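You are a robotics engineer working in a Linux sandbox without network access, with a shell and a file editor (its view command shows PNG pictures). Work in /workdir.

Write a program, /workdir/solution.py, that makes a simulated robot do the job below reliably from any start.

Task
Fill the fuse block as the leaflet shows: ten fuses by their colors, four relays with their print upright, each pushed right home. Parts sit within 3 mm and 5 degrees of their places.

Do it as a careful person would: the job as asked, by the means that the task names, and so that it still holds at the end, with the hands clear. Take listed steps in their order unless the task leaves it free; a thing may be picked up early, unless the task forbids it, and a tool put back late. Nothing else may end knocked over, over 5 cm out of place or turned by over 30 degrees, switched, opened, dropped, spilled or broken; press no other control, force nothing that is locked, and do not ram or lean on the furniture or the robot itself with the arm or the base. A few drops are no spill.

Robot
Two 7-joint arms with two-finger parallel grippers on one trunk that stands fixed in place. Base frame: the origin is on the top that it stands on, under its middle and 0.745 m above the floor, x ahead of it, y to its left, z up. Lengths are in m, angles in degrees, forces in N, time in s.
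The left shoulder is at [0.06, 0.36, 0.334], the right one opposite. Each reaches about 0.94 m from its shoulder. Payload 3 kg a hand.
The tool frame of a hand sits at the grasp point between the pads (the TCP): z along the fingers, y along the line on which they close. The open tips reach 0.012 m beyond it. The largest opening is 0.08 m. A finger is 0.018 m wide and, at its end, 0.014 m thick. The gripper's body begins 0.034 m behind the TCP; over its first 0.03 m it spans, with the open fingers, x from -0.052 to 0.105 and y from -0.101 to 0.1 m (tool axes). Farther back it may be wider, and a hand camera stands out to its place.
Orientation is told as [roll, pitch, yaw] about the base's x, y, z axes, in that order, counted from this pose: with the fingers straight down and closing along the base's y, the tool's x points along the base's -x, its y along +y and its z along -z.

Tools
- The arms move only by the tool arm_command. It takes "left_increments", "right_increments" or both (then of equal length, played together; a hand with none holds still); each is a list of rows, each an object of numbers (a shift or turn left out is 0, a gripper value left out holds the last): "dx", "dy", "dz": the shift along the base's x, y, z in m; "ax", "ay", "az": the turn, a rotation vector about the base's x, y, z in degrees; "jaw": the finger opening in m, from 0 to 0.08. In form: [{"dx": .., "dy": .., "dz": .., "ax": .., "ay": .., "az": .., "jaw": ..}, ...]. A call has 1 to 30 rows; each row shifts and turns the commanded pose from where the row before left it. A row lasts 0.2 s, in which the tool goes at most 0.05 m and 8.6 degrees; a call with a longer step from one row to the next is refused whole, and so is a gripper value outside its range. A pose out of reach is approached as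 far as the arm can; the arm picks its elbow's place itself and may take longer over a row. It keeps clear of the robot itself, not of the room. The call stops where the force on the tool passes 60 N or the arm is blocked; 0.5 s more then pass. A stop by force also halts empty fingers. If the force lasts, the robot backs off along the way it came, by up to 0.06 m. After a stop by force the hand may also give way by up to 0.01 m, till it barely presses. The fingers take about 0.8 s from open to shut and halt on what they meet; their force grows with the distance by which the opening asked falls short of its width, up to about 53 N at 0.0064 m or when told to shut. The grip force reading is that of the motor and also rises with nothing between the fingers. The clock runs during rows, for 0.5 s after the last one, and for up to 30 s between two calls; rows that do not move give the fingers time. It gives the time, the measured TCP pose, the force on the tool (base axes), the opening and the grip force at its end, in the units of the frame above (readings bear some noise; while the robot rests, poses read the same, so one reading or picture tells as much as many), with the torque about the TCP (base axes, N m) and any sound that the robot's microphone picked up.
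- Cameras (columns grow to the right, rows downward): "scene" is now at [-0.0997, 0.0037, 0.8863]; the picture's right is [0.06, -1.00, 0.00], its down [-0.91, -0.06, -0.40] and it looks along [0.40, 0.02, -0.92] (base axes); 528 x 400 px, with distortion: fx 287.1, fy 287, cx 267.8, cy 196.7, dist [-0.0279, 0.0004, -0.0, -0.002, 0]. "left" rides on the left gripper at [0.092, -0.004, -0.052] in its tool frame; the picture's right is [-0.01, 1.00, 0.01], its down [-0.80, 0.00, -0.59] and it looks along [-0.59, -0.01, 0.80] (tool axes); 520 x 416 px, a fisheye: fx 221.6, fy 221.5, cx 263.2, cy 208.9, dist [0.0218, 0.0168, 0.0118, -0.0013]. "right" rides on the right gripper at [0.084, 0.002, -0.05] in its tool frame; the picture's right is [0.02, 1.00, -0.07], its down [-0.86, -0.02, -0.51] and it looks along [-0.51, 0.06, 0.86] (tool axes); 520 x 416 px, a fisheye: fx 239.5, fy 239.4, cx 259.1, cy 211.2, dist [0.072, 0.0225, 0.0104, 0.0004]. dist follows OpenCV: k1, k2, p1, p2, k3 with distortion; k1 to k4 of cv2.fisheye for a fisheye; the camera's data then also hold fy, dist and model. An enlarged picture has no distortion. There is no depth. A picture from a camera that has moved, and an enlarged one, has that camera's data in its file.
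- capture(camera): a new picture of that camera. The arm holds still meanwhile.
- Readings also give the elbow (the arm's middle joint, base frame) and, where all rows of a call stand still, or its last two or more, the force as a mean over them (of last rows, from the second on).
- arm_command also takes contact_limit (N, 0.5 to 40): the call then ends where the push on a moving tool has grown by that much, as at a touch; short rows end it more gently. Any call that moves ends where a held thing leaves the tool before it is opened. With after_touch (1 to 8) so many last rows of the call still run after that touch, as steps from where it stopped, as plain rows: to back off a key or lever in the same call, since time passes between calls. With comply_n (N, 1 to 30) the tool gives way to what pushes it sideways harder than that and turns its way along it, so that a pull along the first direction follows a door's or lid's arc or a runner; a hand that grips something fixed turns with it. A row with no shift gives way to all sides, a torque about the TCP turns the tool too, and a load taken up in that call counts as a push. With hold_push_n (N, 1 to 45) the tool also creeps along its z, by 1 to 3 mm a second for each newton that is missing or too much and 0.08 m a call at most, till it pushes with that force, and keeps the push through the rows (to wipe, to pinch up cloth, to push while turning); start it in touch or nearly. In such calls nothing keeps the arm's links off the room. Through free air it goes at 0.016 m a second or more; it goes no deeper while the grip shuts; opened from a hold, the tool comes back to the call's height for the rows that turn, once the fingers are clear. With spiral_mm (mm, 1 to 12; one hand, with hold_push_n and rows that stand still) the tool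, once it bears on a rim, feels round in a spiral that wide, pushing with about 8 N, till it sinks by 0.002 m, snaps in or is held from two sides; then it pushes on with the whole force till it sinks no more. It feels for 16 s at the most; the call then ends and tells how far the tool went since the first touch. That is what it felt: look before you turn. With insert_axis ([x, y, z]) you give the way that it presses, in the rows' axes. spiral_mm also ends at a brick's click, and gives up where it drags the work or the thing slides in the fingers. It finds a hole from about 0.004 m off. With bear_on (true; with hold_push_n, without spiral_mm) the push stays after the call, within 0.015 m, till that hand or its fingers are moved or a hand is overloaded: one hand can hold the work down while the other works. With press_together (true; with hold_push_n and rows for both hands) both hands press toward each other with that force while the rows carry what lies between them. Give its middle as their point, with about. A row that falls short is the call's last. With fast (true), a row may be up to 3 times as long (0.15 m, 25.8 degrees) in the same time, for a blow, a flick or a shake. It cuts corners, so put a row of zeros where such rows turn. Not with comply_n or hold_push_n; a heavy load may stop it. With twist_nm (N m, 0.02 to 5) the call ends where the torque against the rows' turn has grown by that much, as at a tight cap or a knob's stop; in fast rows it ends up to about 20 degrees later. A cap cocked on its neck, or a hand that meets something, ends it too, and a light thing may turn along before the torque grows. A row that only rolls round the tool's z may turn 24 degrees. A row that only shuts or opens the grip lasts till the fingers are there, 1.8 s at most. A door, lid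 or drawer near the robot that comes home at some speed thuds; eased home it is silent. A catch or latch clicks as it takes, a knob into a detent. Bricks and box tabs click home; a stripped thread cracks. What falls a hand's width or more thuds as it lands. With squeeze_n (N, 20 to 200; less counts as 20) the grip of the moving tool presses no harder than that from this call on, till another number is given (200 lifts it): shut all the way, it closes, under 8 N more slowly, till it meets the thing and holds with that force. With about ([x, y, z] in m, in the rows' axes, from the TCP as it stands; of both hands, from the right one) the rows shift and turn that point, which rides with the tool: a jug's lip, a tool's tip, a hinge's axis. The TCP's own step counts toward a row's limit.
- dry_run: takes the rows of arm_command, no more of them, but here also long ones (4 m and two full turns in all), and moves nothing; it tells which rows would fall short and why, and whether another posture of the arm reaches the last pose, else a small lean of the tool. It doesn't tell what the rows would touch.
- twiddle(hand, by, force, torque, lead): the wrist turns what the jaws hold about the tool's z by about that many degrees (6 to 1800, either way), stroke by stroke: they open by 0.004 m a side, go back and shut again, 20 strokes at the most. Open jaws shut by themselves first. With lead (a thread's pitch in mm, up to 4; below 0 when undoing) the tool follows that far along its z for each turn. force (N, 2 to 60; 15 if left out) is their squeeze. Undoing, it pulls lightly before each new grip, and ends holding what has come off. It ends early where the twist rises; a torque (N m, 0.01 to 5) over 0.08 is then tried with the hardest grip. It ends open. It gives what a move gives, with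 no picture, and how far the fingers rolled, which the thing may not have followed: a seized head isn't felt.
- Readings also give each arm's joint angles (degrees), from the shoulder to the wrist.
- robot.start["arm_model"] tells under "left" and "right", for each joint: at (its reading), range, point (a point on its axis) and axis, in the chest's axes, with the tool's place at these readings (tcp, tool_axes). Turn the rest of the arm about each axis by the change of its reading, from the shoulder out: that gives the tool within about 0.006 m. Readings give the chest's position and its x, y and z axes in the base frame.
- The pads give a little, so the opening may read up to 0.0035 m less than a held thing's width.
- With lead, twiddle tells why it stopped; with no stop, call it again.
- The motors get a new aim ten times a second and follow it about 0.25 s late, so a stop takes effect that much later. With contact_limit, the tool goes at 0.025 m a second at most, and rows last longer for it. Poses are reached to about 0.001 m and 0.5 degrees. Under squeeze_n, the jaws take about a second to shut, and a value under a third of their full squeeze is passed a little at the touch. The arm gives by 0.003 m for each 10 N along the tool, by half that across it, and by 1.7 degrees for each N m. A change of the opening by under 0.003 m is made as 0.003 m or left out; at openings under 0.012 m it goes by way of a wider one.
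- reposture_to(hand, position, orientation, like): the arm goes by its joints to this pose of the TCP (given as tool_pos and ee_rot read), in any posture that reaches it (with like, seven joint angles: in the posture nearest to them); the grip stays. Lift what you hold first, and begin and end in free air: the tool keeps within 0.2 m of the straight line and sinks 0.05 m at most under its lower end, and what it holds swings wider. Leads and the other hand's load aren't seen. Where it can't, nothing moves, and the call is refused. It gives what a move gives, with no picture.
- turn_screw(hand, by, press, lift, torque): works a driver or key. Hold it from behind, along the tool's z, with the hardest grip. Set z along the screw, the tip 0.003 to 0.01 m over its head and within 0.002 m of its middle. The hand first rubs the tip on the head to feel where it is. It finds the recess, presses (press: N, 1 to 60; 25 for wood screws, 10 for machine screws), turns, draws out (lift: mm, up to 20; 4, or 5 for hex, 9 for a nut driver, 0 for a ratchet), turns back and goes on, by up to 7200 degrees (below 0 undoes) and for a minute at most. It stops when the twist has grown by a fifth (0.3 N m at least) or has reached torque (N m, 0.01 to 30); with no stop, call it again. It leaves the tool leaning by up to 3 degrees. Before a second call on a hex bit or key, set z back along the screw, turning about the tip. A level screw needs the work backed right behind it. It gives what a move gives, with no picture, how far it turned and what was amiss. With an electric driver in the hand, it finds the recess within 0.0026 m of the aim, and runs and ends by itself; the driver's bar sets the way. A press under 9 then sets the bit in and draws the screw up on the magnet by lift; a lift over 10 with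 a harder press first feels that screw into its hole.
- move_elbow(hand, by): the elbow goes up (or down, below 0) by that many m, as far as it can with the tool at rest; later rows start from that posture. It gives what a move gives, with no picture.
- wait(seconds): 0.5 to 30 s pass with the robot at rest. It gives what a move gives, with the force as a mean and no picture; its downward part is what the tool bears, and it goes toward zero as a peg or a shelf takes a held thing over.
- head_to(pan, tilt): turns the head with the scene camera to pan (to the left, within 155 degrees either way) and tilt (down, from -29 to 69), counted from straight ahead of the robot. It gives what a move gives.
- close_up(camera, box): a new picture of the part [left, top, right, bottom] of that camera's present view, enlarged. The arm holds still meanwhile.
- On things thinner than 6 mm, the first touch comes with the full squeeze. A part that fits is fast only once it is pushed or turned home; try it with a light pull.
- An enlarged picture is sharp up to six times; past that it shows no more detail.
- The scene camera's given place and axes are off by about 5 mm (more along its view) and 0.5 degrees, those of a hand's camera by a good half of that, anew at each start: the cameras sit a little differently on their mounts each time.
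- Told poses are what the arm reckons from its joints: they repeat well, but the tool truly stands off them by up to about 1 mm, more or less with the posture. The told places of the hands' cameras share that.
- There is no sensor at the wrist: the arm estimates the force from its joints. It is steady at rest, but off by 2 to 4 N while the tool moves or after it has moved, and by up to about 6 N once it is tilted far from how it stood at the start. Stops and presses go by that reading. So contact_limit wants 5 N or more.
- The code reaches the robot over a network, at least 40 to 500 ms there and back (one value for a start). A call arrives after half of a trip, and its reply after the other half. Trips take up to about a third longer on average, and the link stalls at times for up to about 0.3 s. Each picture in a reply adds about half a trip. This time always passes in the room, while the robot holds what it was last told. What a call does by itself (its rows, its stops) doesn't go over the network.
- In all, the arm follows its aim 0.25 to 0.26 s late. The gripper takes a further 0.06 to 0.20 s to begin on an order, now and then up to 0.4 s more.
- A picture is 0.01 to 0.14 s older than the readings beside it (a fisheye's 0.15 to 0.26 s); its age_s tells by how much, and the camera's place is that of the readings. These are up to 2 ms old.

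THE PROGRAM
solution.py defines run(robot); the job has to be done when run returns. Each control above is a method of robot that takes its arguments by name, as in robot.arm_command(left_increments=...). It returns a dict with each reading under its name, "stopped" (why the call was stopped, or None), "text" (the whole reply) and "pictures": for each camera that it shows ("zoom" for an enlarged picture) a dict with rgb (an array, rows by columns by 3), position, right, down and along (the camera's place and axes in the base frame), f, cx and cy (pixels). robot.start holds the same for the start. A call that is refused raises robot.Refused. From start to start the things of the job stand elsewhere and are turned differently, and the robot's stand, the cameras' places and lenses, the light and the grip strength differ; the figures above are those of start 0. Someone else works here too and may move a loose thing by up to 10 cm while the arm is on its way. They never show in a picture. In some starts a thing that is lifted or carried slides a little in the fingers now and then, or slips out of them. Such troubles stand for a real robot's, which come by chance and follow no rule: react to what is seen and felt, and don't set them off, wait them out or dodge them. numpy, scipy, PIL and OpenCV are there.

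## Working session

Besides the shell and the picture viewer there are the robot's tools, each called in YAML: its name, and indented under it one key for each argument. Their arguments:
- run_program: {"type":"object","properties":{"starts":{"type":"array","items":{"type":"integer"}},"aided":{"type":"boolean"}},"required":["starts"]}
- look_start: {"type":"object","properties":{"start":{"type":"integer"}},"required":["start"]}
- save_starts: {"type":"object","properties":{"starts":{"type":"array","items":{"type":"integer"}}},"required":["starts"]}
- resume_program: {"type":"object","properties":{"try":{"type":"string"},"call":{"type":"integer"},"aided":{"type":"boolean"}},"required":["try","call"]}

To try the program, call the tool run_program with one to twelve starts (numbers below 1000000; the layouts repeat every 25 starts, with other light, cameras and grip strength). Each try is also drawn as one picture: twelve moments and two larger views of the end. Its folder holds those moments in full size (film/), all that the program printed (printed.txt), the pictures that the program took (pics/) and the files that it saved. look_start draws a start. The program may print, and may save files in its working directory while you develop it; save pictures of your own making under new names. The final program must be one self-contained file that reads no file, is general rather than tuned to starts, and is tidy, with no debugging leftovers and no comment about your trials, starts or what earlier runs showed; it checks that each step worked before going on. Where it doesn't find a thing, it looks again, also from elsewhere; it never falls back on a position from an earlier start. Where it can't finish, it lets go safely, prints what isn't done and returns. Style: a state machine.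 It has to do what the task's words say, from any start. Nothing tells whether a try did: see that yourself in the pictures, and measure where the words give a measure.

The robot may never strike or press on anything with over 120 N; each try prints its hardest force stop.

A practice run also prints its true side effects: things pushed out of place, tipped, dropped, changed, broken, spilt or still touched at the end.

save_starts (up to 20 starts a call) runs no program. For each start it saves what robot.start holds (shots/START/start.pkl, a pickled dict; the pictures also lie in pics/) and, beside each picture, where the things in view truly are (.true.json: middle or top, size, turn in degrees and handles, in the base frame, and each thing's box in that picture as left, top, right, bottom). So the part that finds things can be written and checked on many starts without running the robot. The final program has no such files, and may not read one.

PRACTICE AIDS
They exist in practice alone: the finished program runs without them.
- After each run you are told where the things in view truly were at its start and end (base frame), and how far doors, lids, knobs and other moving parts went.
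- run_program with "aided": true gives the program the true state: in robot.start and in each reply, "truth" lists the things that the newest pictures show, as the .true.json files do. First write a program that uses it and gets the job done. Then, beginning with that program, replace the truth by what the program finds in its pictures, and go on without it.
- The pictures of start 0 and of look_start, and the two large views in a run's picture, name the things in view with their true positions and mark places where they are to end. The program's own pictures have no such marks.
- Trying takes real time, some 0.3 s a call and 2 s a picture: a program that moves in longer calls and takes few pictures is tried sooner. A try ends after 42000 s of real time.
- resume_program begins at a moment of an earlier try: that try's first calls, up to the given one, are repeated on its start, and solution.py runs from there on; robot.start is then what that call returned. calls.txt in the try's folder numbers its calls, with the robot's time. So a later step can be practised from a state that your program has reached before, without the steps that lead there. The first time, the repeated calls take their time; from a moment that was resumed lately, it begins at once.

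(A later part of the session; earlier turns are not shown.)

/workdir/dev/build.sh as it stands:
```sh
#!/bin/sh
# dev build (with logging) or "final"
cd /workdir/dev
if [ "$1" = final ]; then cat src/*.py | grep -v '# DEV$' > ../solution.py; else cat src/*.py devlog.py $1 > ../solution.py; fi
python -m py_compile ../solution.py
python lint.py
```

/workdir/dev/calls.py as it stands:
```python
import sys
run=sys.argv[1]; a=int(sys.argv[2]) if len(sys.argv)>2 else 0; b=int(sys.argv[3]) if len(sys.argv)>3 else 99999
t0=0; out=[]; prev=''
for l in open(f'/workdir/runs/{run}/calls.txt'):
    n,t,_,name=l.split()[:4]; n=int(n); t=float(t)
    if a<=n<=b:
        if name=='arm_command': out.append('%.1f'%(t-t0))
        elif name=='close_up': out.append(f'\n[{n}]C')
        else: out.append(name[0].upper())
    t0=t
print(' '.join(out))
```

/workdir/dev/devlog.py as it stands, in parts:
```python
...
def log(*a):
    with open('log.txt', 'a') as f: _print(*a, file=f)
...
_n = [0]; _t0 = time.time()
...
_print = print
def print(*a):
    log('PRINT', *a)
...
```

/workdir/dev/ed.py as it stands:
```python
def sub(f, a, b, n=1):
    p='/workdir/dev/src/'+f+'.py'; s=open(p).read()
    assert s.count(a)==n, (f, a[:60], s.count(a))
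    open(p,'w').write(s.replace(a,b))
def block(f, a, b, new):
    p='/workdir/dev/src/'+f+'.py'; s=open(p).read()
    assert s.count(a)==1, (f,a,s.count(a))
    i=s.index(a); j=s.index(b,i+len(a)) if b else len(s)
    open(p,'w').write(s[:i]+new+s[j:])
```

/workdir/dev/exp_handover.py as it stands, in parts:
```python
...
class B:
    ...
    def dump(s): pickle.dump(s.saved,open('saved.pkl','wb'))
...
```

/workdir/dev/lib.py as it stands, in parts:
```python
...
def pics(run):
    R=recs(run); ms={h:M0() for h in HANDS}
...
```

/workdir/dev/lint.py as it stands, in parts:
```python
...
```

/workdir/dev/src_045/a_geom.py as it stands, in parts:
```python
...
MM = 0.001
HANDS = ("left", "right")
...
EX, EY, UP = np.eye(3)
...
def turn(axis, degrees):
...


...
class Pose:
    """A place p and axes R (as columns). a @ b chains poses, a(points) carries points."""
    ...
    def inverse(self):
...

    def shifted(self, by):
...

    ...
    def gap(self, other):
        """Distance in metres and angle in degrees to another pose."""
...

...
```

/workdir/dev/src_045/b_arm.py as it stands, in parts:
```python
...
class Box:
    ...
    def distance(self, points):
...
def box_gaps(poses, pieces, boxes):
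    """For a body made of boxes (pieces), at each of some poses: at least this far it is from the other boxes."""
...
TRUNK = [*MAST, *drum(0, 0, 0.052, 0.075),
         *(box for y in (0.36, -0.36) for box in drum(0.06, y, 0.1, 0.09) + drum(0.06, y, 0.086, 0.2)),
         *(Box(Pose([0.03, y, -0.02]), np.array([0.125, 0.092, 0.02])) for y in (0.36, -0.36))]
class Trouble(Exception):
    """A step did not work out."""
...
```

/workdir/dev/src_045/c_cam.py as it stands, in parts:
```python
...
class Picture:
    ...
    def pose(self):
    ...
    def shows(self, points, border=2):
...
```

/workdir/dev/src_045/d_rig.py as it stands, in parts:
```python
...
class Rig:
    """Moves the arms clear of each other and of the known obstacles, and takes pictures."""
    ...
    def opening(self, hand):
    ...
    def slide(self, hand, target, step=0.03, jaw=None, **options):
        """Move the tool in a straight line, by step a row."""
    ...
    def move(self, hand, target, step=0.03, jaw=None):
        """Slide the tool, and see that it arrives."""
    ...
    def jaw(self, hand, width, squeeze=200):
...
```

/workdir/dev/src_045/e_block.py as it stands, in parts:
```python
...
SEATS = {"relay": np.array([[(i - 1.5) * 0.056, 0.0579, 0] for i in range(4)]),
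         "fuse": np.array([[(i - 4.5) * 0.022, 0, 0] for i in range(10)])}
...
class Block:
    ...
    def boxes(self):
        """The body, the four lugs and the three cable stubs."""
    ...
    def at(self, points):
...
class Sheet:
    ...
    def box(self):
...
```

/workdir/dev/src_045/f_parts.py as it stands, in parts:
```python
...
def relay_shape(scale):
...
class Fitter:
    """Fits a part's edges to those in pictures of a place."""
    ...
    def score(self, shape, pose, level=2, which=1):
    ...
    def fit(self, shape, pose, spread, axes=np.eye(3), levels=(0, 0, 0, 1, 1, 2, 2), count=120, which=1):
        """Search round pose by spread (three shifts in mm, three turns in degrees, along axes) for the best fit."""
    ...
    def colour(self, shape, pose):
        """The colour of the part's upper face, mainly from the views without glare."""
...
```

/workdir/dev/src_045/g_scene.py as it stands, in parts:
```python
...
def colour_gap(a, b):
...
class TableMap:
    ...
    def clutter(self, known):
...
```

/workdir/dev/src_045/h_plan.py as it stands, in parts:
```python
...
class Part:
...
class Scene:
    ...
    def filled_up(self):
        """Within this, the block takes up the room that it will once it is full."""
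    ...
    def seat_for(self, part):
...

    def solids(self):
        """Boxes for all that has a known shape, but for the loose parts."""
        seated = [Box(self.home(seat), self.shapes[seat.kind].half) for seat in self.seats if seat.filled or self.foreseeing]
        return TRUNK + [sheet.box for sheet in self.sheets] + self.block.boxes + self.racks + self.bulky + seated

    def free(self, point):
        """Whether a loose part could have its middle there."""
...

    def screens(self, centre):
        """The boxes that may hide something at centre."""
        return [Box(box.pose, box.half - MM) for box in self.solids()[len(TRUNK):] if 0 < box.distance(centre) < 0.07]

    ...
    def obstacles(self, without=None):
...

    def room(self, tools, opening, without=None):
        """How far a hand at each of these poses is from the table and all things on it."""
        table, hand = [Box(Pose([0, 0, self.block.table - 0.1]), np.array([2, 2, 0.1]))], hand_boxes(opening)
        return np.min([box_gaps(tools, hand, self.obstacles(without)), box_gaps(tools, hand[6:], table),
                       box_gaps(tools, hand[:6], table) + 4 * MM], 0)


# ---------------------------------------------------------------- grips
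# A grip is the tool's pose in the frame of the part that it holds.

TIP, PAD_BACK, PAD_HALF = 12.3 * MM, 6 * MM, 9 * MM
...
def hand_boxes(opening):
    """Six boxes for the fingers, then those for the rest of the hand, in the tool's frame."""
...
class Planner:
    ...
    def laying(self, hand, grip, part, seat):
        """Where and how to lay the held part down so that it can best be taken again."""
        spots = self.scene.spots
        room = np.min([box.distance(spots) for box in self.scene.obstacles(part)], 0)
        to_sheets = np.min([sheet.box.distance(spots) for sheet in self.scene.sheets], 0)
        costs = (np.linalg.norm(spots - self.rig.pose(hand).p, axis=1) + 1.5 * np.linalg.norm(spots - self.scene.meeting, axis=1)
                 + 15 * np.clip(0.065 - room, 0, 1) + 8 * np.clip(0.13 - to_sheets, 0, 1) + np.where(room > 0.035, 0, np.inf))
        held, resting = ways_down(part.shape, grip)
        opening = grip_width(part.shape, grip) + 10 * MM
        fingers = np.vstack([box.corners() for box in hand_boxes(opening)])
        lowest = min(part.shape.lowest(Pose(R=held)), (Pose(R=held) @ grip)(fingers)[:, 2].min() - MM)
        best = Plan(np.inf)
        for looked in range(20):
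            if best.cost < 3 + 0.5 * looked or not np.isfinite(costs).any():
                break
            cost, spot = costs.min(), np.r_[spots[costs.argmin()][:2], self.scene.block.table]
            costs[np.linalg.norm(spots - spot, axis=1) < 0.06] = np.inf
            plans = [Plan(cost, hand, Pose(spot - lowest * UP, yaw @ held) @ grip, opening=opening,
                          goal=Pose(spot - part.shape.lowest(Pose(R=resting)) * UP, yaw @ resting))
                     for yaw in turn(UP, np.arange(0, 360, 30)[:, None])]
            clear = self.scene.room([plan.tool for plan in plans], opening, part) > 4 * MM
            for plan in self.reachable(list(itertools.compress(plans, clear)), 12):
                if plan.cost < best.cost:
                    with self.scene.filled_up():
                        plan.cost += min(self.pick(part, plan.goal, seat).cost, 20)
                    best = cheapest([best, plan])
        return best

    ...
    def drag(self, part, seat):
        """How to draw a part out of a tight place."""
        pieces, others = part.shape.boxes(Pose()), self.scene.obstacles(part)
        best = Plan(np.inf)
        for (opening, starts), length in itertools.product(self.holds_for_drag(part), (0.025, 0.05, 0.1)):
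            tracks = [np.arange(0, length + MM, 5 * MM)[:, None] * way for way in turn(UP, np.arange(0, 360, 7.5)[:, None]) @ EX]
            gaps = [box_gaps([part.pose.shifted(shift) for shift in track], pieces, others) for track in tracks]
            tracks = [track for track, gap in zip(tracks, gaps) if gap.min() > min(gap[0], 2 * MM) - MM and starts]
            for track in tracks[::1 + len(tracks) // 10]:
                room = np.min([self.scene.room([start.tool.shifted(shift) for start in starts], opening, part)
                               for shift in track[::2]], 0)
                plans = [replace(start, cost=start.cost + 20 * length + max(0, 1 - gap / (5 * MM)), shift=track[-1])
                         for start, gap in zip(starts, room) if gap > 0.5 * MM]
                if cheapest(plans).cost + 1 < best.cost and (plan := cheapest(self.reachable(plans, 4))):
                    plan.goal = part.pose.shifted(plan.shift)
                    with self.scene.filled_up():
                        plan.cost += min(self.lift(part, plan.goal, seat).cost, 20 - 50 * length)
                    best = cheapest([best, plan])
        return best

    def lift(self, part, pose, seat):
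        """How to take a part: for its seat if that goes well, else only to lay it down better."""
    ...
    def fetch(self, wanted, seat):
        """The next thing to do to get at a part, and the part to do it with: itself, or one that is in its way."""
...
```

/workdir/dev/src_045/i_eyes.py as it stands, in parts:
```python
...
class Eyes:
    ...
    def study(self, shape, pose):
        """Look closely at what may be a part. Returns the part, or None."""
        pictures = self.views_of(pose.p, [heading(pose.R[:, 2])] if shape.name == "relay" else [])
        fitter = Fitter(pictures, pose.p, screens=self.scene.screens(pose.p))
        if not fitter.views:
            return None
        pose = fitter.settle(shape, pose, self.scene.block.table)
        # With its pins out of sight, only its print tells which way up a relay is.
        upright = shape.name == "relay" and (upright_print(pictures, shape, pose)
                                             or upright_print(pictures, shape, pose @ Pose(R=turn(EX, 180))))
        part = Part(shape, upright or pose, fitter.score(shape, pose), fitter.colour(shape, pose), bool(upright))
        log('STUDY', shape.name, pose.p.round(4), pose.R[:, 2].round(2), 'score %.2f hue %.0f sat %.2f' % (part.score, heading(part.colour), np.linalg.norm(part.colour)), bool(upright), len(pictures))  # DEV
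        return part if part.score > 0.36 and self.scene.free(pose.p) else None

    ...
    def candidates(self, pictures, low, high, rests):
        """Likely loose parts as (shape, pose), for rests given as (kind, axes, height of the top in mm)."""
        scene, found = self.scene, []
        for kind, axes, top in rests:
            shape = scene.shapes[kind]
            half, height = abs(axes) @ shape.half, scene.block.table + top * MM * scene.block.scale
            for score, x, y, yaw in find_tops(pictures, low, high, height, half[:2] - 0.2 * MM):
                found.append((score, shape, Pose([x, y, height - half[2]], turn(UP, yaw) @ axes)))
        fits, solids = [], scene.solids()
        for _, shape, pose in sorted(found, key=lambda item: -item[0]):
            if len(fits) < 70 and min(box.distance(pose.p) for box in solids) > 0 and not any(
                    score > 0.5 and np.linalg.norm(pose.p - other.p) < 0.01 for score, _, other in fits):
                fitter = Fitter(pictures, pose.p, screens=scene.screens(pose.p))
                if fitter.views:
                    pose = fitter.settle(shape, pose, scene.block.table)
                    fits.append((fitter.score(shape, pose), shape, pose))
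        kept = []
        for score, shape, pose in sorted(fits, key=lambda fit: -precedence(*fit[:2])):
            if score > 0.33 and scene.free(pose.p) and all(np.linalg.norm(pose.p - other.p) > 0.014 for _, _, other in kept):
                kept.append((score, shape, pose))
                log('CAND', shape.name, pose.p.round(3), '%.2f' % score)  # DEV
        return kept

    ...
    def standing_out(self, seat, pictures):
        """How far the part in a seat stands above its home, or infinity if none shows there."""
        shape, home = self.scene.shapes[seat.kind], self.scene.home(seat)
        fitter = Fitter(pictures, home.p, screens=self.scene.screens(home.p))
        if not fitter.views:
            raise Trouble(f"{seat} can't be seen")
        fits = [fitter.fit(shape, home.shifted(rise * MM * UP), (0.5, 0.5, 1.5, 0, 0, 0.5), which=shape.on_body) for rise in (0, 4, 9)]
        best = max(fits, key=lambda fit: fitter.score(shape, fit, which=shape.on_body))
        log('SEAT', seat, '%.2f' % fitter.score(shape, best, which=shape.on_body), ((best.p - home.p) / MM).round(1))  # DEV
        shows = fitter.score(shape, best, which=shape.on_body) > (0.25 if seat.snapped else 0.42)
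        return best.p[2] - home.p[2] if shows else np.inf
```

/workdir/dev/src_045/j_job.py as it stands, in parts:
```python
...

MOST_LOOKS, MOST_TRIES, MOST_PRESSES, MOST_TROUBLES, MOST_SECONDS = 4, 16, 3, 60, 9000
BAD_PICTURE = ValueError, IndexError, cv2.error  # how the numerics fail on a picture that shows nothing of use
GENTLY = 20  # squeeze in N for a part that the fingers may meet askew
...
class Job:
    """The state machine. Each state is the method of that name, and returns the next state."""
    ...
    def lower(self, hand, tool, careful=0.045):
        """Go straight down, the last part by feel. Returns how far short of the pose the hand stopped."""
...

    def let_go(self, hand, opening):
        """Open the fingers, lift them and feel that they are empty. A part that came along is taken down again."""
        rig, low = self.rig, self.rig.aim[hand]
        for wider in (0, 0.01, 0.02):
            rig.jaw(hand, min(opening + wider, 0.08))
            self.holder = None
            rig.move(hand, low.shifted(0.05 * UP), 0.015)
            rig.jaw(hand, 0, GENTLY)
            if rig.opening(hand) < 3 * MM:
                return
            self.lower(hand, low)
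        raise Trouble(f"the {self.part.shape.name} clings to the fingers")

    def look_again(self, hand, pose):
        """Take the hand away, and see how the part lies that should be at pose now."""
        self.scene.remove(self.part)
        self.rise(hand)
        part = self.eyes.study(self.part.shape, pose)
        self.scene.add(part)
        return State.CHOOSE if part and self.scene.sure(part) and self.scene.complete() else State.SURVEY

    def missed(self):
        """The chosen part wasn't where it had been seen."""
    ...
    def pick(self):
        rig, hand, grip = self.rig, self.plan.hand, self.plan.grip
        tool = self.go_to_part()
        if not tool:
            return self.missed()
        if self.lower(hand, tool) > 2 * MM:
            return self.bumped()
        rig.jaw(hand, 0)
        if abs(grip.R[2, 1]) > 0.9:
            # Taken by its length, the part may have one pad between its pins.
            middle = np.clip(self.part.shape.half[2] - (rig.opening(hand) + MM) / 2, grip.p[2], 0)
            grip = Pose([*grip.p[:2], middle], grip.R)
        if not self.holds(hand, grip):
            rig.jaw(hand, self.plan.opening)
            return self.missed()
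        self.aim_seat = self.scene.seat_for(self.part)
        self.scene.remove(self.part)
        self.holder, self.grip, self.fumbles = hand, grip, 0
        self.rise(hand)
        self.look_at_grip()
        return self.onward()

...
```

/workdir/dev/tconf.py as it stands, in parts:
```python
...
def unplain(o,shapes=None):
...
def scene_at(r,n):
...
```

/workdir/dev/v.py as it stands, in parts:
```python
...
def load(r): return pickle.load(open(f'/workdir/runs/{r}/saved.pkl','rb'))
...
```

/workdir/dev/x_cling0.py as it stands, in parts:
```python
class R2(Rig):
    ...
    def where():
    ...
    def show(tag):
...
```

```bash
cd /workdir/dev; sed -n 1,30p src/g_scene.py; cat > tseat.py <<'E'
from tconf import *
import lib
lib.log=lambda *a:None
out=[]
for d in sorted(glob.glob('/workdir/runs/03[45]*')+glob.glob('/workdir/runs/04[34]*'))[int(sys.argv[1])::2]:
    r=d.split('/')[-1]; P,ms=pics(r); s=pickle.load(open(sorted(glob.glob(d+'/s[0-9]*.pkl'))[0],'rb')); P={p.n:p for p in P}
    for h in HANDS: ms[h].white=s['white'][h]
    cur=[]; last=''
    for l in open(d+'/log.txt'):
        m=re.match(r'\s+#(\d+) close_up',l)
        if m: cur.append(int(m[1]))
        if l.startswith(('STUDY','SEAT ')) and cur:
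            ps=[P[n] for n in cur[-3:]]; n=cur[-1]; cur=[]
            S=[int(f[-8:-4]) for f in sorted(glob.glob(d+'/s[0-9]*.pkl'))]
            sc=scene_at(r,min([k for k in S if k>n] or [n]))
            for seat in sc.seats:
                home=sc.home(seat); sh=sc.shapes[seat.kind]
                if sum(t.filled for t in sc.seats)<6 or not all(p.shows(home.p,60) for p in ps): continue
                f=Fitter(ps,home.p,screens=sc.screens(home.p))
                fits=[f.fit(sh,home.shifted(rise*MM*UP),(0.5,0.5,1.5,0,0,0.5),which=sh.on_body) for rise in (0,4,9)]
                best=max(fits,key=lambda q:f.score(sh,q,which=sh.on_body))
                out.append((r,n,l[:4],seat.kind,seat.number,seat.filled,f.score(sh,best,which=sh.on_body),(best.p-home.p)/MM,colour_gap(seat.colour,f.colour(sh,best))))
        if l.startswith('=='): cur=[]
pickle.dump(out,open('tseat%s.pkl'%sys.argv[1],'wb'))
E
(OMP_NUM_THREADS=1 python tseat.py 0 & OMP_NUM_THREADS=1 python tseat.py 1; wait)
python - <<'E'
import pickle,numpy as np
np.set_printoptions(precision=2,suppress=True)
o=pickle.load(open('/workdir/dev/tseat0.pkl','rb'))+pickle.load(open('/workdir/dev/tseat1.pkl','rb'))
for kind in ('fuse','relay'):
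  for src,fl in (('SEAT',True),('STUD',True),(None,False)):
    x=[a for a in o if a[3]==kind and bool(a[5])==fl and (src is None or a[2]==src)]
    if x: print(kind,src,fl,len(x),'score',np.percentile([a[6] for a in x],[0,1,10,50,90,99,100]),'col',np.percentile([a[8] for a in x],[0,10,50,90,99,100]),'xy',np.percentile([np.hypot(*a[7][:2]) for a in x],[0,10,50,90,99,100]),'z',np.percentile([a[7][2] for a in x],[0,1,50,99,100]))
for a in o:
    if not a[5] and a[6]>0.25: print(a[0],a[1],a[3],a[4],'%.2f'%a[6],a[7],'%.2f'%a[8])
E
```

```text
# ---------------------------------------------------------------- colours, and what the leaflet says

@dataclass(eq=False)
class Seat:
    kind: str
    number: int
    colour: np.ndarray
    step: int = 0
    filled: bool = False
    snapped: bool = False
    home: bool = False
    tries: int = 0
    layings: int = 0
    presses: int = 0

    def __str__(self):
        return f"{self.kind} {self.number + 1} from the left"


def chroma(rgb):
    """Colours as points in a plane: grey at the origin, the hue as the direction."""
    r, g, b = np.moveaxis(np.asarray(rgb, float), -1, 0)
    return np.stack([r - (g + b) / 2, 0.866 * (g - b)], -1) / (np.max(rgb, -1, keepdims=True) + 15)


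def colour_gap(a, b):
    a, b = (v / max(np.linalg.norm(v), 0.25) for v in (a, b))
    return float(((a - b) ** 2).sum())
fuse SEAT True 286 score [0.39 0.45 0.55 0.63 0.69 0.74 0.76] col [0.   0.   0.   0.02 0.05 0.09] xy [0.02 0.17 0.46 0.92 1.35 1.84] z [-1.72 -1.45  0.22  2.47  3.09]
fuse STUD True 102 score [0.38 0.56 0.61 0.67 0.73 0.76 0.77] col [0.   0.   0.01 0.02 0.06 0.07] xy [0.05 0.22 0.61 0.96 1.47 1.64] z [-1.42 -1.39  0.26  2.5   6.02]
fuse None False 152 score [0.12 0.12 0.15 0.21 0.29 0.36 0.38] col [0.   0.34 1.02 2.12 4.   4.  ] xy [0.32 1.05 2.17 4.17 6.2  6.44] z [-13.7   -9.56   5.58  18.13  21.09]
relay SEAT True 118 score [0.33 0.44 0.55 0.63 0.74 0.78 0.84] col [0.   0.   0.   0.04 0.16 0.34] xy [0.03 0.15 0.39 0.9  1.63 2.  ] z [-1.95 -1.69 -0.07  1.28  2.1 ]
relay STUD True 169 score [0.5  0.51 0.57 0.7  0.78 0.81 0.83] col [0.   0.   0.   0.04 0.04 0.04] xy [0.01 0.28 0.67 1.05 1.45 1.53] z [-1.64 -1.32 -0.12  2.01  2.42]
043_start1005 1112 fuse 2 0.32 [-1.82 -0.49 -6.83] 2.21
043_start1005 1124 fuse 5 0.37 [ 1.36  2.99 -5.05] 0.58
043_start1005 1130 fuse 9 0.30 [-0.49  5.72 -9.56] 1.52
043_start1005 1497 fuse 5 0.34 [  2.68   5.28 -13.7 ] 0.71
043_start1005 1503 fuse 5 0.27 [-1.7   4.18 15.54] 0.74
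043_start1005 1503 fuse 9 0.26 [-1.42  1.49  3.33] 1.77
043_start1024 1022 fuse 5 0.38 [ 3.49  4.06 -6.73] 0.66
043_start1024 1043 fuse 3 0.25 [-0.48 -0.29 -1.37] 0.00
043_start1024 1055 fuse 9 0.25 [-1.77 -0.77  3.03] 2.07
043_start1024 1117 fuse 3 0.27 [-1.08  0.21  5.42] 0.00
043_start1024 1123 fuse 3 0.30 [-0.64  0.08  1.1 ] 0.03
043_start1024 1123 fuse 5 0.26 [-1.72 -1.32  7.97] 0.28
043_start1024 1129 fuse 5 0.28 [-2.03  3.43 10.15] 0.41
043_start1024 1129 fuse 9 0.25 [-2.18 -0.64  3.14] 1.57
043_start1024 1141 fuse 9 0.32 [ 0.31  2.75 14.09] 3.98
043_start1024 1392 fuse 7 0.25 [-1.75  1.74  2.27] 0.00
043_start1024 1392 fuse 5 0.26 [-1.59  3.67  9.17] 0.37
043_start1024 1398 fuse 9 0.30 [ 0.18  3.7  13.57] 3.98
043_start1024 1450 fuse 5 0.26 [ 2.54  2.18 -4.99] 0.68
043_start1024 1456 fuse 7 0.34 [-0.98  1.08  6.29] 0.00
043_start1024 1456 fuse 5 0.27 [-1.45  0.82 12.86] 0.34
043_start1024 1462 fuse 7 0.27 [-0.71  2.17  0.11] 0.00
043_start1024 1462 fuse 5 0.26 [-0.77  2.16 -9.57] 0.56
043_start1024 1474 fuse 9 0.31 [ 0.47  2.81 14.05] 3.98
034_start206 1063 fuse 5 0.28 [0.67 0.86 2.16] 0.44
034_start206 1063 fuse 2 0.28 [ 0.26  3.83 16.61] 3.99
034_start206 1069 fuse 5 0.25 [ 1.5  -1.29  7.94] 0.40
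034_start206 1087 fuse 9 0.26 [-0.69  2.78 14.5 ] 1.48
034_start206 1093 fuse 9 0.27 [-1.81 -2.6   3.31] 1.83
034_start206 1296 fuse 9 0.27 [-1.38 -2.82  4.59] 1.98
043_start1014 1001 fuse 5 0.27 [ 0.8  -0.45  6.87] 0.52
043_start1014 1001 fuse 2 0.28 [ 0.27  0.88 21.09] 3.96
043_start1014 1007 fuse 5 0.31 [ 2.    4.07 -6.58] 0.61
043_start1014 1258 fuse 5 0.27 [ 0.31 -2.61 10.31] 0.54
043_start1014 1258 fuse 2 0.25 [-0.91 -0.72 17.34] 4.00
043_start1014 1565 fuse 0 0.28 [ 0.24  2.06 -1.32] 0.61
043_start1014 1571 fuse 5 0.29 [-0.46  4.88 -8.61] 0.61
043_start1014 1613 fuse 7 0.27 [ 0.52  0.24 16.43] 0.52
043_start1014 1742 fuse 7 0.27 [ 1.5  -1.17 10.64] 1.48
043_start1014 2014 fuse 5 0.33 [ 3.72  3.34 -5.9 ] 0.56
043_start1014 2186 fuse 7 0.27 [-0.3  -1.28  1.04] 0.41
043_start1014 2186 fuse 5 0.29 [-1.44 -1.89  8.31] 0.55
043_start1014 2476 fuse 2 0.26 [-0.76 -0.85  7.32] 1.74
043_start1014 2590 fuse 0 0.27 [ 0.35  1.73 -1.18] 0.61
043_start1014 2590 fuse 2 0.26 [-0.58 -1.19  8.54] 1.75
043_start1014 2618 fuse 5 0.28 [ 0.65 -1.09  7.47] 0.56
043_start1014 2618 fuse 2 0.30 [-0.41  4.21 -9.37] 2.16
043_start1014 2624 fuse 7 0.31 [ 2.25  1.94 -5.36] 0.53
```

```bash
cd /workdir/dev; cat x_cling0.py; python calls.py 045_start3011 160 190; python calls.py 045_start3004 735 765
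```

```text
class R2(Rig):
    def __init__(s, robot):
        s.robot = robot; s.mount = {}; s.now = robot.start; s.aim = {h: s.pose(h) for h in HANDS}; s.snaps = 0
def run(robot):
    rig = R2(robot); h = min(HANDS, key=lambda h: rig.pose(h).p[2])
    def where():
        T = rig.call('close_up', camera=h, box=[110, 110, 410, 410])['truth']; P = rig.pose(h)
        t = min((t for t in T if t['name'] in ('cube relay', 'maxi fuse')), key=lambda t: np.linalg.norm(t['centre'] - P.p))
        return t, P
    def show(tag):
        t, P = where()
        _print(tag, (P.inverse()(t['centre']) / MM).round(), t['centre'][2], t.get('tilt'), rig.now[h + '_tool_pos'][2], rig.opening(h), rig.now[h + '_ft_force'][2], rig.now['time_s'])
R R R D 1.5 
[165]C 1.5 3.1 2.3 5.9 1.3 2.2 2.1 0.9 3.1 1.5 1.5 3.1 0.9 3.1 1.5 1.5 3.7 0.9 3.1 1.2 2.1 0.9 R R R
2.5 
[736]C R R D 1.0 1.9 2.7 1.5 1.6 1.5 1.1 3.2 1.5 1.7 1.6 1.1 3.3 1.6 1.7 1.9 1.0 3.3 1.5 1.5 2.4 1.1 R R 
[764]C 
[765]C
```

```bash
cd /workdir/dev; python - <<'E'
from ed import *
# 1. let_go
block('j_job','    def let_go(self','    def look_again','''    def let_go(self, hand, opening):
        """Open the fingers, lift them and feel that they are empty. A part that clings to a pad is stripped off on the table."""
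        rig, low = self.rig, self.rig.aim[hand]
        for attempt in range(MOST_RELEASES):
            rig.jaw(hand, opening)
            self.holder = None
            if attempt:
                rig.slide(hand, rig.aim[hand].shifted(-6 * MM * UP), MM, contact_limit=6)
            rig.move(hand, low.shifted(0.05 * UP), 0.015)
            rig.jaw(hand, 0, GENTLY)
            if rig.opening(hand) < 3 * MM:
                return
            self.lower(hand, low)
        raise Trouble(f"the {self.part.shape.name} clings to the fingers")

''')
sub('j_job','MOST_LOOKS, MOST_TRIES, MOST_PRESSES, MOST_TROUBLES, MOST_SECONDS = 4, 16, 3, 60, 9000','MOST_LOOKS, MOST_TRIES, MOST_PRESSES, MOST_RELEASES, MOST_TROUBLES, MOST_SECONDS = 4, 16, 3, 8, 60, 9000')
sub('j_job','''            rig.jaw(hand, self.plan.opening)
            return self.missed()''','''            self.let_go(hand, self.plan.opening)
            return self.missed()''')
# 2. ghosts
block('h_plan','    def solids(self):','    def screens','''    def seated(self):
        return [Box(self.home(seat), self.shapes[seat.kind].half) for seat in self.seats if seat.filled or self.foreseeing]

    def solids(self):
        """Boxes for all that has a known shape, but for the loose parts."""
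        return TRUNK + [sheet.box for sheet in self.sheets] + self.block.boxes + self.racks + self.bulky + self.seated()

    def fits_body(self, shape, pose):
        """Whether there is room for the body of a loose part at pose."""
        outside = pose.p[2] > self.block.table and min(box.distance(pose.p) for box in self.solids()) > 2 * MM
        return outside and box_gaps([pose], shape.boxes(Pose())[:1], self.block.boxes + self.racks + self.seated())[0] > -5 * MM

    def fits_pins(self, shape, pose):
        """Whether there is room for its pins. They go into a rack anywhere, but into the block only at a seat."""
        pins = shape.boxes(Pose())[1]
        at_seat = np.linalg.norm((self.block.at(SEATS[shape.name]) - pose(pins.pose.p))[:, :2], axis=1).min() < 7 * MM
        return box_gaps([pose], [pins], self.seated() + ([] if at_seat else self.block.boxes[:1]))[0] > -5 * MM

''')
block('h_plan','    def room(self','# ---------------------------------------------------------------- grips','''    def room(self, tools, opening, without=None):
        """How far a hand at each of these poses is from the table and all things on it, and from closing on a seated part."""
        table, hand = [Box(Pose([0, 0, self.block.table - 0.1]), np.array([2, 2, 0.1]))], hand_boxes(opening)
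        bite = Box(Pose(hand[0].pose.p * UP), np.array([PAD_HALF, opening / 2, hand[0].half[2]]))
        return np.min([box_gaps(tools, hand, self.obstacles(without)), box_gaps(tools, [bite], self.seated()),
                       box_gaps(tools, hand[6:], table), box_gaps(tools, hand[:6], table) + 4 * MM], 0)


''')
sub('i_eyes','return part if part.score > 0.36 and self.scene.free(pose.p) else None','return part if part.score > 0.36 and self.scene.fits_body(shape, pose) and self.scene.fits_pins(shape, part.pose) else None')
sub('i_eyes','''            if score > 0.33 and scene.free(pose.p) and all(''','''            if score > 0.33 and scene.fits_body(shape, pose) and all(''')
# 3. seats
block('i_eyes',"        shows = fitter.score(shape, best, which=shape.on_body) >",None,'''        shows = fitter.score(shape, best, which=shape.on_body) > (0.3 if seat.snapped else 0.42)
        height = best.p[2] - home.p[2]
        return height if shows and height > -3.5 * MM and colour_gap(seat.colour, fitter.colour(shape, best)) < 0.6 else np.inf
''')
# 4. drags
sub('h_plan','''        """How to draw a part out of a tight place."""
        pieces, others = part.shape.boxes(Pose()), self.scene.obstacles(part)
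''','''        """How to draw a part out of a tight place. If one move can't do that: far from all the places where it has lain."""
        pieces, others = part.shape.boxes(Pose()), self.scene.obstacles(part)
        places = np.array([part.pose.p] + [old.goal.p - old.shift for old in self.failed if old.job in ("pinch", "wipe")])
''')
sub('h_plan','''                    with self.scene.filled_up():
                        plan.cost += min(self.lift(part, plan.goal, seat).cost, 20 - 50 * length)''','''                    stuck = 15 + 15 * np.exp(-40 * np.linalg.norm(places - plan.goal.p, axis=1).min())
                    with self.scene.filled_up():
                        plan.cost += min(self.lift(part, plan.goal, seat).cost, stuck)''')
E
grep -n "\.free(" src/*; ./build.sh | grep -v "undefined top"
cat > tdrag.py <<'E'
from tconf import *
import lib
lib.log=lambda *a:None
class FR:
    def __init__(s,r): s.start=pickle.load(open(f'/workdir/runs/{r}/start.pkl','rb'))
def world(r,n):
    rig=Rig(FR(r)); f=[f for f in sorted(glob.glob(f'/workdir/runs/{r}/s[0-9]*.pkl')) if int(f[-8:-4])<=n][-1]; s=pickle.load(open(f,'rb'))
    rig.now=s['now']; rig.obstacles=unplain(s['obstacles']); sc=scene_at(r,n); rig.bulky=sc.bulky
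    return rig,sc,Planner(rig,sc)
if __name__=='__main__':
    rig,sc,pl=world('034_start211',300); case=int(sys.argv[1])
    part=min(sc.parts,key=lambda p:np.linalg.norm(p.pose.p[:2]-[0.175,-0.298])); print(part.pose.p)
    if case&1: sc.parts.append(Part(sc.shapes['relay'],Pose([0.236,-0.391,0.028],sc.racks[0].pose.R),0.37,np.array([1.,1])))
    if case&2: sc.clutter.append(Box(Pose([0.19,-0.47,sc.block.table]),np.array([0.04,0.02,0.03])))
    for i in range(10):
        t=time.time(); seat=sc.seat_for(part); q,plan=pl.fetch(part,seat); pl.failed.append(plan)
        print(case,q is part,plan.job,plan.hand,'%.1f'%plan.cost,plan.goal and plan.goal.p.round(3),int(time.time()-t),flush=True)
        if plan.grip or not plan: break
        q.pose=q.pose.shifted(plan.shift*0.85)
E
export OMP_NUM_THREADS=1; (for c in 0 2; do python tdrag.py $c; done > a.txt 2>&1 & for c in 1 3; do python tdrag.py $c; done > b.txt 2>&1; wait); cat a.txt b.txt
```

```text
[ 0.1749 -0.2981  0.0047]
0 True wipe right 26.5 [ 0.194 -0.344  0.005] 30
0 True pinch right 14.5 [ 0.191 -0.437  0.005] 39
0 True pinch right 8.6 [ 0.288 -0.448  0.005] 34
0 True fit right 3.4 None 0
[ 0.1749 -0.2981  0.0047]
2 True wipe right 26.5 [ 0.194 -0.344  0.005] 32
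2 True pinch left 21.8 [ 0.191 -0.387  0.005] 37
2 True pinch right 25.3 [ 0.188 -0.405  0.005] 30
2 True pinch right 28.1 [ 0.201 -0.302  0.005] 25
2 True pinch left 25.1 [ 0.212 -0.295  0.005] 33
2 True wipe left 27.7 [ 0.18  -0.259  0.005] 29
2 True wipe right 29.5 [ 0.172 -0.243  0.005] 25
2 True wipe right 14.6 [ 0.187 -0.147  0.005] 29
2 True move left 4.4 None 0
[ 0.1749 -0.2981  0.0047]
1 True wipe right 27.7 [ 0.175 -0.198  0.005] 25
1 True wipe right 10.8 [ 0.188 -0.114  0.005] 38
1 True fit left 2.0 None 0
[ 0.1749 -0.2981  0.0047]
3 True wipe right 27.7 [ 0.175 -0.198  0.005] 25
3 True wipe right 10.8 [ 0.188 -0.114  0.005] 38
3 True fit left 2.0 None 0
```

```bash
cd /workdir/dev; cp x_cling0.py x_letgo.py; cat >> x_letgo.py <<'E'
    job = Job.__new__(Job); job.rig = rig; job.part = Part(relay_shape(1), Pose(), 1, 0); base = rig.aim[h]; rnd = np.random.default_rng(2); out = []
    show('start')
    for i in range(16):
        n = _n[0]; w = rig.opening(h)
        try: job.let_go(h, w + 0.013)
        except Trouble as e: out.append(str(e))
        n = _n[0] - n; t = where()[0]; out.append('%.0f:%d z%.0f' % (w / MM, n, t['centre'][2] / MM))
        low = Pose([*t['centre'][:2], base.p[2]], base.R); low = low.shifted((base.p - first) * [1, 1, 0]) if i else low
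        if not i: first = np.array(t['centre']); low = base
        rig.slide(h, low.shifted(0.04 * UP), 0.015, jaw=0.06); rig.jaw(h, 0.06); rig.slide(h, low, 3 * MM, contact_limit=9); rig.jaw(h, 0, 20)
        rig.slide(h, rig.aim[h].shifted(0.02 * EX * (-1) ** i), 4 * MM, contact_limit=15)
    _print('; '.join(out))
E
./build.sh x_letgo.py | grep -v "undefined top"
```

```text
(no output)
```

resume_program:
  try: "045_start3011"
  call: 170
  aided: true

```text
start 3011: the program ran to its end; ended at 571 s after 145 calls; force stops 0; side effects: none; picture: runs/052_start3011/film.png
truly, at the start (base frame, m): maxi fuse middle [0.303, 0.098, 0.013], turned 167.0 degrees; maxi fuse middle [0.249, 0.14, 0.013], turned 163.0 degrees; maxi fuse middle [0.256, 0.163, 0.013], turned 163.0 degrees; maxi fuse middle [0.425, -0.12, -0.004], turned -132.0 degrees; maxi fuse middle [0.253, 0.005, -0.004], turned 45.0 degrees; maxi fuse middle [0.536, 0.023, -0.004], turned -39.0 degrees; maxi fuse middle [0.499, -0.007, -0.004], turned 111.0 degrees; maxi fuse middle [0.242, 0.116, 0.013], turned 163.0 degrees; maxi fuse middle [0.397, 0.044, -0.004], turned -172.0 degrees; maxi fuse middle [0.411, -0.042, -0.004], turned -134.0 degrees; cube relay middle [0.136, -0.203, 0.005], turned 156.0 degrees; cube relay middle [0.173, -0.303, 0.005], turned -112.0 degrees; cube relay middle [0.414, -0.362, 0.005], turned 63.0 degrees; cube relay middle [0.388, -0.44, 0.005], turned 161.0 degrees; leaflet middle [0.567, -0.283, 0.128], turned -98.0 degrees; outlet nut middle [0.449, 0.234, -0.003], turned -143.0 degrees
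truly, at the end (base frame, m): maxi fuse middle [0.303, 0.098, 0.013], turned 167.0 degrees; maxi fuse middle [0.249, 0.14, 0.013], turned 163.0 degrees; maxi fuse middle [0.256, 0.163, 0.013], turned 163.0 degrees; maxi fuse middle [0.425, -0.12, -0.004], turned -132.0 degrees; maxi fuse middle [0.536, 0.023, -0.004], turned -39.0 degrees; maxi fuse middle [0.499, -0.007, -0.004], turned 111.0 degrees; maxi fuse middle [0.242, 0.116, 0.013], turned 163.0 degrees; maxi fuse middle [0.397, 0.044, -0.004], turned -172.0 degrees; maxi fuse middle [0.411, -0.042, -0.004], turned -134.0 degrees; cube relay middle [0.161, -0.062, 0.005], turned -135.0 degrees; cube relay middle [0.173, -0.303, 0.005], turned -112.0 degrees; cube relay middle [0.414, -0.362, 0.005], turned 63.0 degrees; cube relay middle [0.388, -0.44, 0.005], turned 161.0 degrees; fuse holder middle [0.272, 0.107, 0.0], turned -107.0 degrees; relay holder middle [0.265, -0.368, 0.0], turned -97.0 degrees
start [ 6.  7. 16.] 0.008 92 0.025 0.0504 0.4 297.9
50:3 z5; 0:3 z5; 0:3 z5; 0:3 z5; 1:3 z5; 0:3 z5; 0:3 z5; 0:3 z5; 0:3 z5; 0:3 z5; 0:3 z5; 0:3 z5; 0:3 z5; 0:3 z5; 0:3 z5; 1:3 z5
```

```bash
cd /workdir; head -24 runs/052_start3011/log.txt | cut -c1-200; tail -20 runs/048_start3011/solution.py | cut -c1-200; cat runs/048_start3011/printed.txt
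```

```text
   #1 close_up left [110, 110, 410, 410] wall 1 cpu 0
   #2 299.4 arm_c l [0.1617, -0.1037, 0.0248] [-0.1, -28.9, -111.9] 0.0634 [-0.7, -1.1, 0.3] [32, 38, 34, 149, -7, -20, -46]  
   #3 301.6 arm_c l [0.162, -0.1037, 0.0753] [-0.1, -28.9, -111.9] 0.0634 [-0.3, -0.7, 0.0] [23, 30, 43, 152, -10, -14, -42]  
   #4 306.5 arm_c l [0.1623, -0.1042, 0.0754] [-0.1, -28.9, -111.9] 0.0 [-0.6, -0.1, 0.4] [23, 30, 43, 152, -10, -13, -42]  
   #5 close_up left [110, 110, 410, 410] wall 8 cpu 0
   #6 308.1 arm_c l [0.1621, -0.1048, 0.0654] [-0.2, -28.9, -111.9] 0.0602 [-1.0, 0.1, 0.6] [25, 31, 41, 151, -9, -15, -43]  
   #7 309.2 arm_c l [0.1622, -0.1047, 0.0654] [-0.2, -28.9, -111.9] 0.0602 [-1.1, 0.1, 0.5] [25, 31, 41, 151, -9, -15, -43]  
   #8 312.9 arm_c l [0.1615, -0.1043, 0.0247] [-0.2, -29.0, -111.9] 0.0602 [-0.5, -1.4, 0.4] [32, 38, 34, 149, -8, -20, -46]  
   #9 317.6 arm_c l [0.1614, -0.1042, 0.0245] [-0.2, -29.0, -111.9] 0.0 [-0.5, -1.3, 0.4] [32, 38, 34, 149, -8, -20, -46]  
   #10 319.3 arm_c l [0.1822, -0.1048, 0.0246] [-0.2, -29.0, -112.0] 0.0 [-1.7, -0.3, 1.0] [29, 38, 34, 147, -10, -17, -46]  
   #11 320.5 arm_c l [0.1822, -0.1048, 0.0246] [-0.2, -29.0, -112.0] 0.013 [-1.7, -0.3, 1.0] [29, 39, 34, 147, -10, -17, -46]  
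   #12 322.0 arm_c l [0.1817, -0.1037, 0.0749] [-0.2, -28.9, -111.9] 0.013 [-0.9, -0.1, 0.0] [19, 30, 44, 151, -12, -11, -42]  
   #13 323.7 arm_c l [0.1818, -0.1039, 0.075] [-0.2, -28.9, -111.9] 0.0 [-1.0, -0.1, -0.2] [19, 31, 44, 151, -12, -11, -42]  
   #14 close_up left [110, 110, 410, 410] wall 19 cpu 0
   #15 325.1 arm_c l [0.1618, -0.104, 0.0645] [-0.2, -29.0, -112.0] 0.0599 [1.0, 0.5, 1.1] [25, 31, 40, 151, -10, -15, -42]  
   #16 326.2 arm_c l [0.1621, -0.1041, 0.0648] [-0.2, -29.0, -112.0] 0.0599 [1.0, 0.3, 1.0] [25, 31, 41, 151, -10, -15, -42]  
   #17 329.6 arm_c l [0.1623, -0.1043, 0.0241] [-0.2, -29.0, -112.0] 0.0599 [0.0, 0.5, 1.1] [32, 38, 33, 148, -9, -20, -45]  
   #18 334.3 arm_c l [0.1623, -0.1042, 0.0239] [-0.2, -29.0, -112.0] 0.0 [0.1, 0.6, 1.1] [32, 38, 33, 148, -9, -20, -45]  
   #19 336.0 arm_c l [0.1419, -0.1045, 0.024] [-0.2, -29.0, -112.0] 0.0 [-0.7, 0.4, 0.4] [36, 38, 33, 149, -7, -22, -44]  
   #20 337.3 arm_c l [0.142, -0.1045, 0.024] [-0.2, -29.0, -112.0] 0.013 [-0.6, 0.2, 0.5] [36, 38, 33, 149, -7, -22, -44]  
   #21 338.8 arm_c l [0.1421, -0.1046, 0.0739] [0.0, -29.0, -111.9] 0.013 [-0.3, -0.2, 1.1] [28, 29, 41, 153, -9, -16, -39]  
   #22 340.5 arm_c l [0.1421, -0.1047, 0.0738] [-0.1, -29.1, -111.9] 0.0 [-0.1, 0.1, 1.0] [28, 29, 41, 153, -9, -16, -39]  
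   #23 close_up left [110, 110, 410, 410] wall 29 cpu 0
   #24 341.8 arm_c l [0.1621, -0.1038, 0.0641] [-0.1, -29.0, -112.0] 0.0596 [-0.8, 0.3, 0.1] [26, 31, 40, 151, -11, -15, -41]  
        self._saved = 1; pickle.dump(dict(self.rig.robot.start), open('start.pkl', 'wb'))
    return _choose(self)
Job.choose = _saving

class R2(Rig):
    def __init__(s, robot):
        s.robot = robot; s.mount = {}; s.now = robot.start; s.aim = {h: s.pose(h) for h in HANDS}; s.snaps = 0
def run(robot):
    rig = R2(robot); h = min(HANDS, key=lambda h: rig.pose(h).p[2])
    def where():
        T = rig.call('close_up', camera=h, box=[110, 110, 410, 410])['truth']; P = rig.pose(h)
        t = min((t for t in T if t['name'] in ('cube relay', 'maxi fuse')), key=lambda t: np.linalg.norm(t['centre'] - P.p))
        return t, P
    def show(tag):
        t, P = where()
        _print(tag, (P.inverse()(t['centre']) / MM).round(), t['centre'][2], t.get('tilt'), rig.now[h + '_tool_pos'][2], rig.opening(h), rig.now[h + '_ft_force'][2], rig.now['time_s'])
    low = rig.aim[h]
    rig.slide(h, low.shifted(0.015 * UP), 0.015); show('up')
    for _ in range(8):
        rig.call('wait', seconds=0.5); show('waited')
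up [ 6.  7. 16.] 0.023 92 0.0399 0.0504 0.1 299.5
waited [ 6.  7. 16.] 0.023 92 0.0399 0.0504 0.1 301.0
waited [ 6.  7. 16.] 0.023 91 0.0399 0.0504 0.2 302.4
waited [ 6.  7. 16.] 0.023 91 0.0399 0.0504 0.2 303.9
waited [ 6.  7. 16.] 0.023 91 0.0399 0.0504 0.2 305.3
waited [ 6.  7. 17.] 0.022 91 0.0399 0.0504 0.2 306.8
waited [ 6.  7. 17.] 0.022 91 0.0399 0.0504 0.1 308.2
waited [24. 11. 27.] 0.005 90 0.0399 0.0504 0.4 309.7
waited [24. 11. 27.] 0.005 90 0.04 0.0504 0.5 311.3
```

```bash
cd /workdir/dev; python - <<'E'
from ed import *
block('j_job','    def let_go(self','    def look_again','''    def let_go(self, hand, opening):
        """Open the fingers, dip them so that the table strips off a part that clings, lift them and feel that they are empty."""
        rig, low = self.rig, self.rig.aim[hand]
        for _ in range(MOST_RELEASES):
            rig.jaw(hand, opening)
            self.holder = None
            rig.slide(hand, rig.aim[hand].shifted(-6 * MM * UP), MM, contact_limit=6)
            rig.move(hand, low.shifted(0.05 * UP), 0.015)
            rig.jaw(hand, 0, GENTLY)
            if rig.opening(hand) < 3 * MM:
                return
            self.lower(hand, low)
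        raise Trouble(f"the {self.part.shape.name} clings to the fingers")

''')
E
cp x_cling0.py x_letgo.py; cat >> x_letgo.py <<'E'
    job = Job.__new__(Job); job.rig = rig; job.part = Part(relay_shape(1), Pose(), 1, 0); out = []
    frame = lambda t: Pose([*t['centre'][:2], 0], turn(UP, t['yaw'] if 'yaw' in t else t['turn']))
    t0 = where()[0]; _print(list(t0)); rel = frame(t0).inverse() @ rig.aim[h] @ Pose([0, 0.007, 0])
    for i in range(10):
        n = _n[0]; w = rig.opening(h)
        try: job.let_go(h, 0.0504)
        except Trouble as e: out.append(str(e))
        n = _n[0] - n; t = where()[0]; out.append('%.0f:%d z%.0f d%.0f' % (w / MM, n, t['centre'][2] / MM, frame(t).gap(frame(t0))[0] / MM))
        low = frame(t) @ rel
        if low.gap(rig.aim[h])[1] > 30: break
        rig.slide(h, low.shifted(0.04 * UP), 0.015, jaw=0.0504); rig.jaw(h, 0.0504); rig.slide(h, low, 3 * MM, contact_limit=9); rig.jaw(h, 0, 20)
        rig.slide(h, rig.aim[h].shifted(0.02 * EX * (-1) ** i), 4 * MM, contact_limit=15); t0 = where()[0]
    _print('; '.join(out))
E
python - <<'E'
import json,glob
f=glob.glob('/workdir/shots/*/pics/*.true.json')[0]; j=json.load(open(f)); print(str(j)[:400])
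E
./build.sh x_letgo.py | grep -v "undefined top"
```

```text
{'time_s': 0.0, 'things': [{'name': 'maxi fuse', 'centre': [0.108, -0.004, -0.005], 'size': [0.028, 0.008, 0.033], 'yaw': -68.0, 'tilt': 90, 'foot_top_z': [-0.009, 0.0], 'box': [266, 322, 287, 343]}, {'name': 'maxi fuse', 'centre': [0.177, 0.133, -0.005], 'size': [0.028, 0.008, 0.033], 'yaw': 96.0, 'tilt': 90, 'foot_top_z': [-0.009, 0.0], 'box': [170, 323, 194, 346]}, {'name': 'maxi fuse', 'centre
```

resume_program:
  try: "045_start3011"
  call: 170
  aided: true

```text
start 3011: the program ran to its end; ended at 308 s after 6 calls; force stops 0; side effects: none; picture: runs/053_start3011/film.png
truly, at the start (base frame, m): maxi fuse middle [0.303, 0.098, 0.013], turned 167.0 degrees; maxi fuse middle [0.249, 0.14, 0.013], turned 163.0 degrees; maxi fuse middle [0.256, 0.163, 0.013], turned 163.0 degrees; maxi fuse middle [0.425, -0.12, -0.004], turned -132.0 degrees; maxi fuse middle [0.253, 0.005, -0.004], turned 45.0 degrees; maxi fuse middle [0.536, 0.023, -0.004], turned -39.0 degrees; maxi fuse middle [0.499, -0.007, -0.004], turned 111.0 degrees; maxi fuse middle [0.242, 0.116, 0.013], turned 163.0 degrees; maxi fuse middle [0.397, 0.044, -0.004], turned -172.0 degrees; maxi fuse middle [0.411, -0.042, -0.004], turned -134.0 degrees; cube relay middle [0.136, -0.203, 0.005], turned 156.0 degrees; cube relay middle [0.173, -0.303, 0.005], turned -112.0 degrees; cube relay middle [0.414, -0.362, 0.005], turned 63.0 degrees; cube relay middle [0.388, -0.44, 0.005], turned 161.0 degrees; leaflet middle [0.567, -0.283, 0.128], turned -98.0 degrees; outlet nut middle [0.449, 0.234, -0.003], turned -143.0 degrees
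truly, at the end (base frame, m): maxi fuse middle [0.303, 0.098, 0.013], turned 167.0 degrees; maxi fuse middle [0.249, 0.14, 0.013], turned 163.0 degrees; maxi fuse middle [0.256, 0.163, 0.013], turned 163.0 degrees; maxi fuse middle [0.425, -0.12, -0.004], turned -132.0 degrees; maxi fuse middle [0.536, 0.023, -0.004], turned -39.0 degrees; maxi fuse middle [0.499, -0.007, -0.004], turned 111.0 degrees; maxi fuse middle [0.242, 0.116, 0.013], turned 163.0 degrees; maxi fuse middle [0.397, 0.044, -0.004], turned -172.0 degrees; maxi fuse middle [0.411, -0.042, -0.004], turned -134.0 degrees; cube relay middle [0.165, -0.105, 0.005], turned 164.0 degrees; cube relay middle [0.173, -0.303, 0.005], turned -112.0 degrees; cube relay middle [0.414, -0.362, 0.005], turned 63.0 degrees; cube relay middle [0.388, -0.44, 0.005], turned 161.0 degrees; fuse holder middle [0.272, 0.107, 0.0], turned -107.0 degrees; relay holder middle [0.265, -0.368, 0.0], turned -97.0 degrees; leaflet middle [0.567, -0.283, 0.128], turned -98.0 degrees
['name', 'centre', 'size', 'yaw', 'tilt', 'foot_top_z']
50:4 z5 d4
```

```bash
cd /workdir/dev; ./build.sh | grep -v "undefined top"; tail -3 ../solution.py
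```

```text
        self._saved = 1; pickle.dump(dict(self.rig.robot.start), open('start.pkl', 'wb'))
    return _choose(self)
Job.choose = _saving
```

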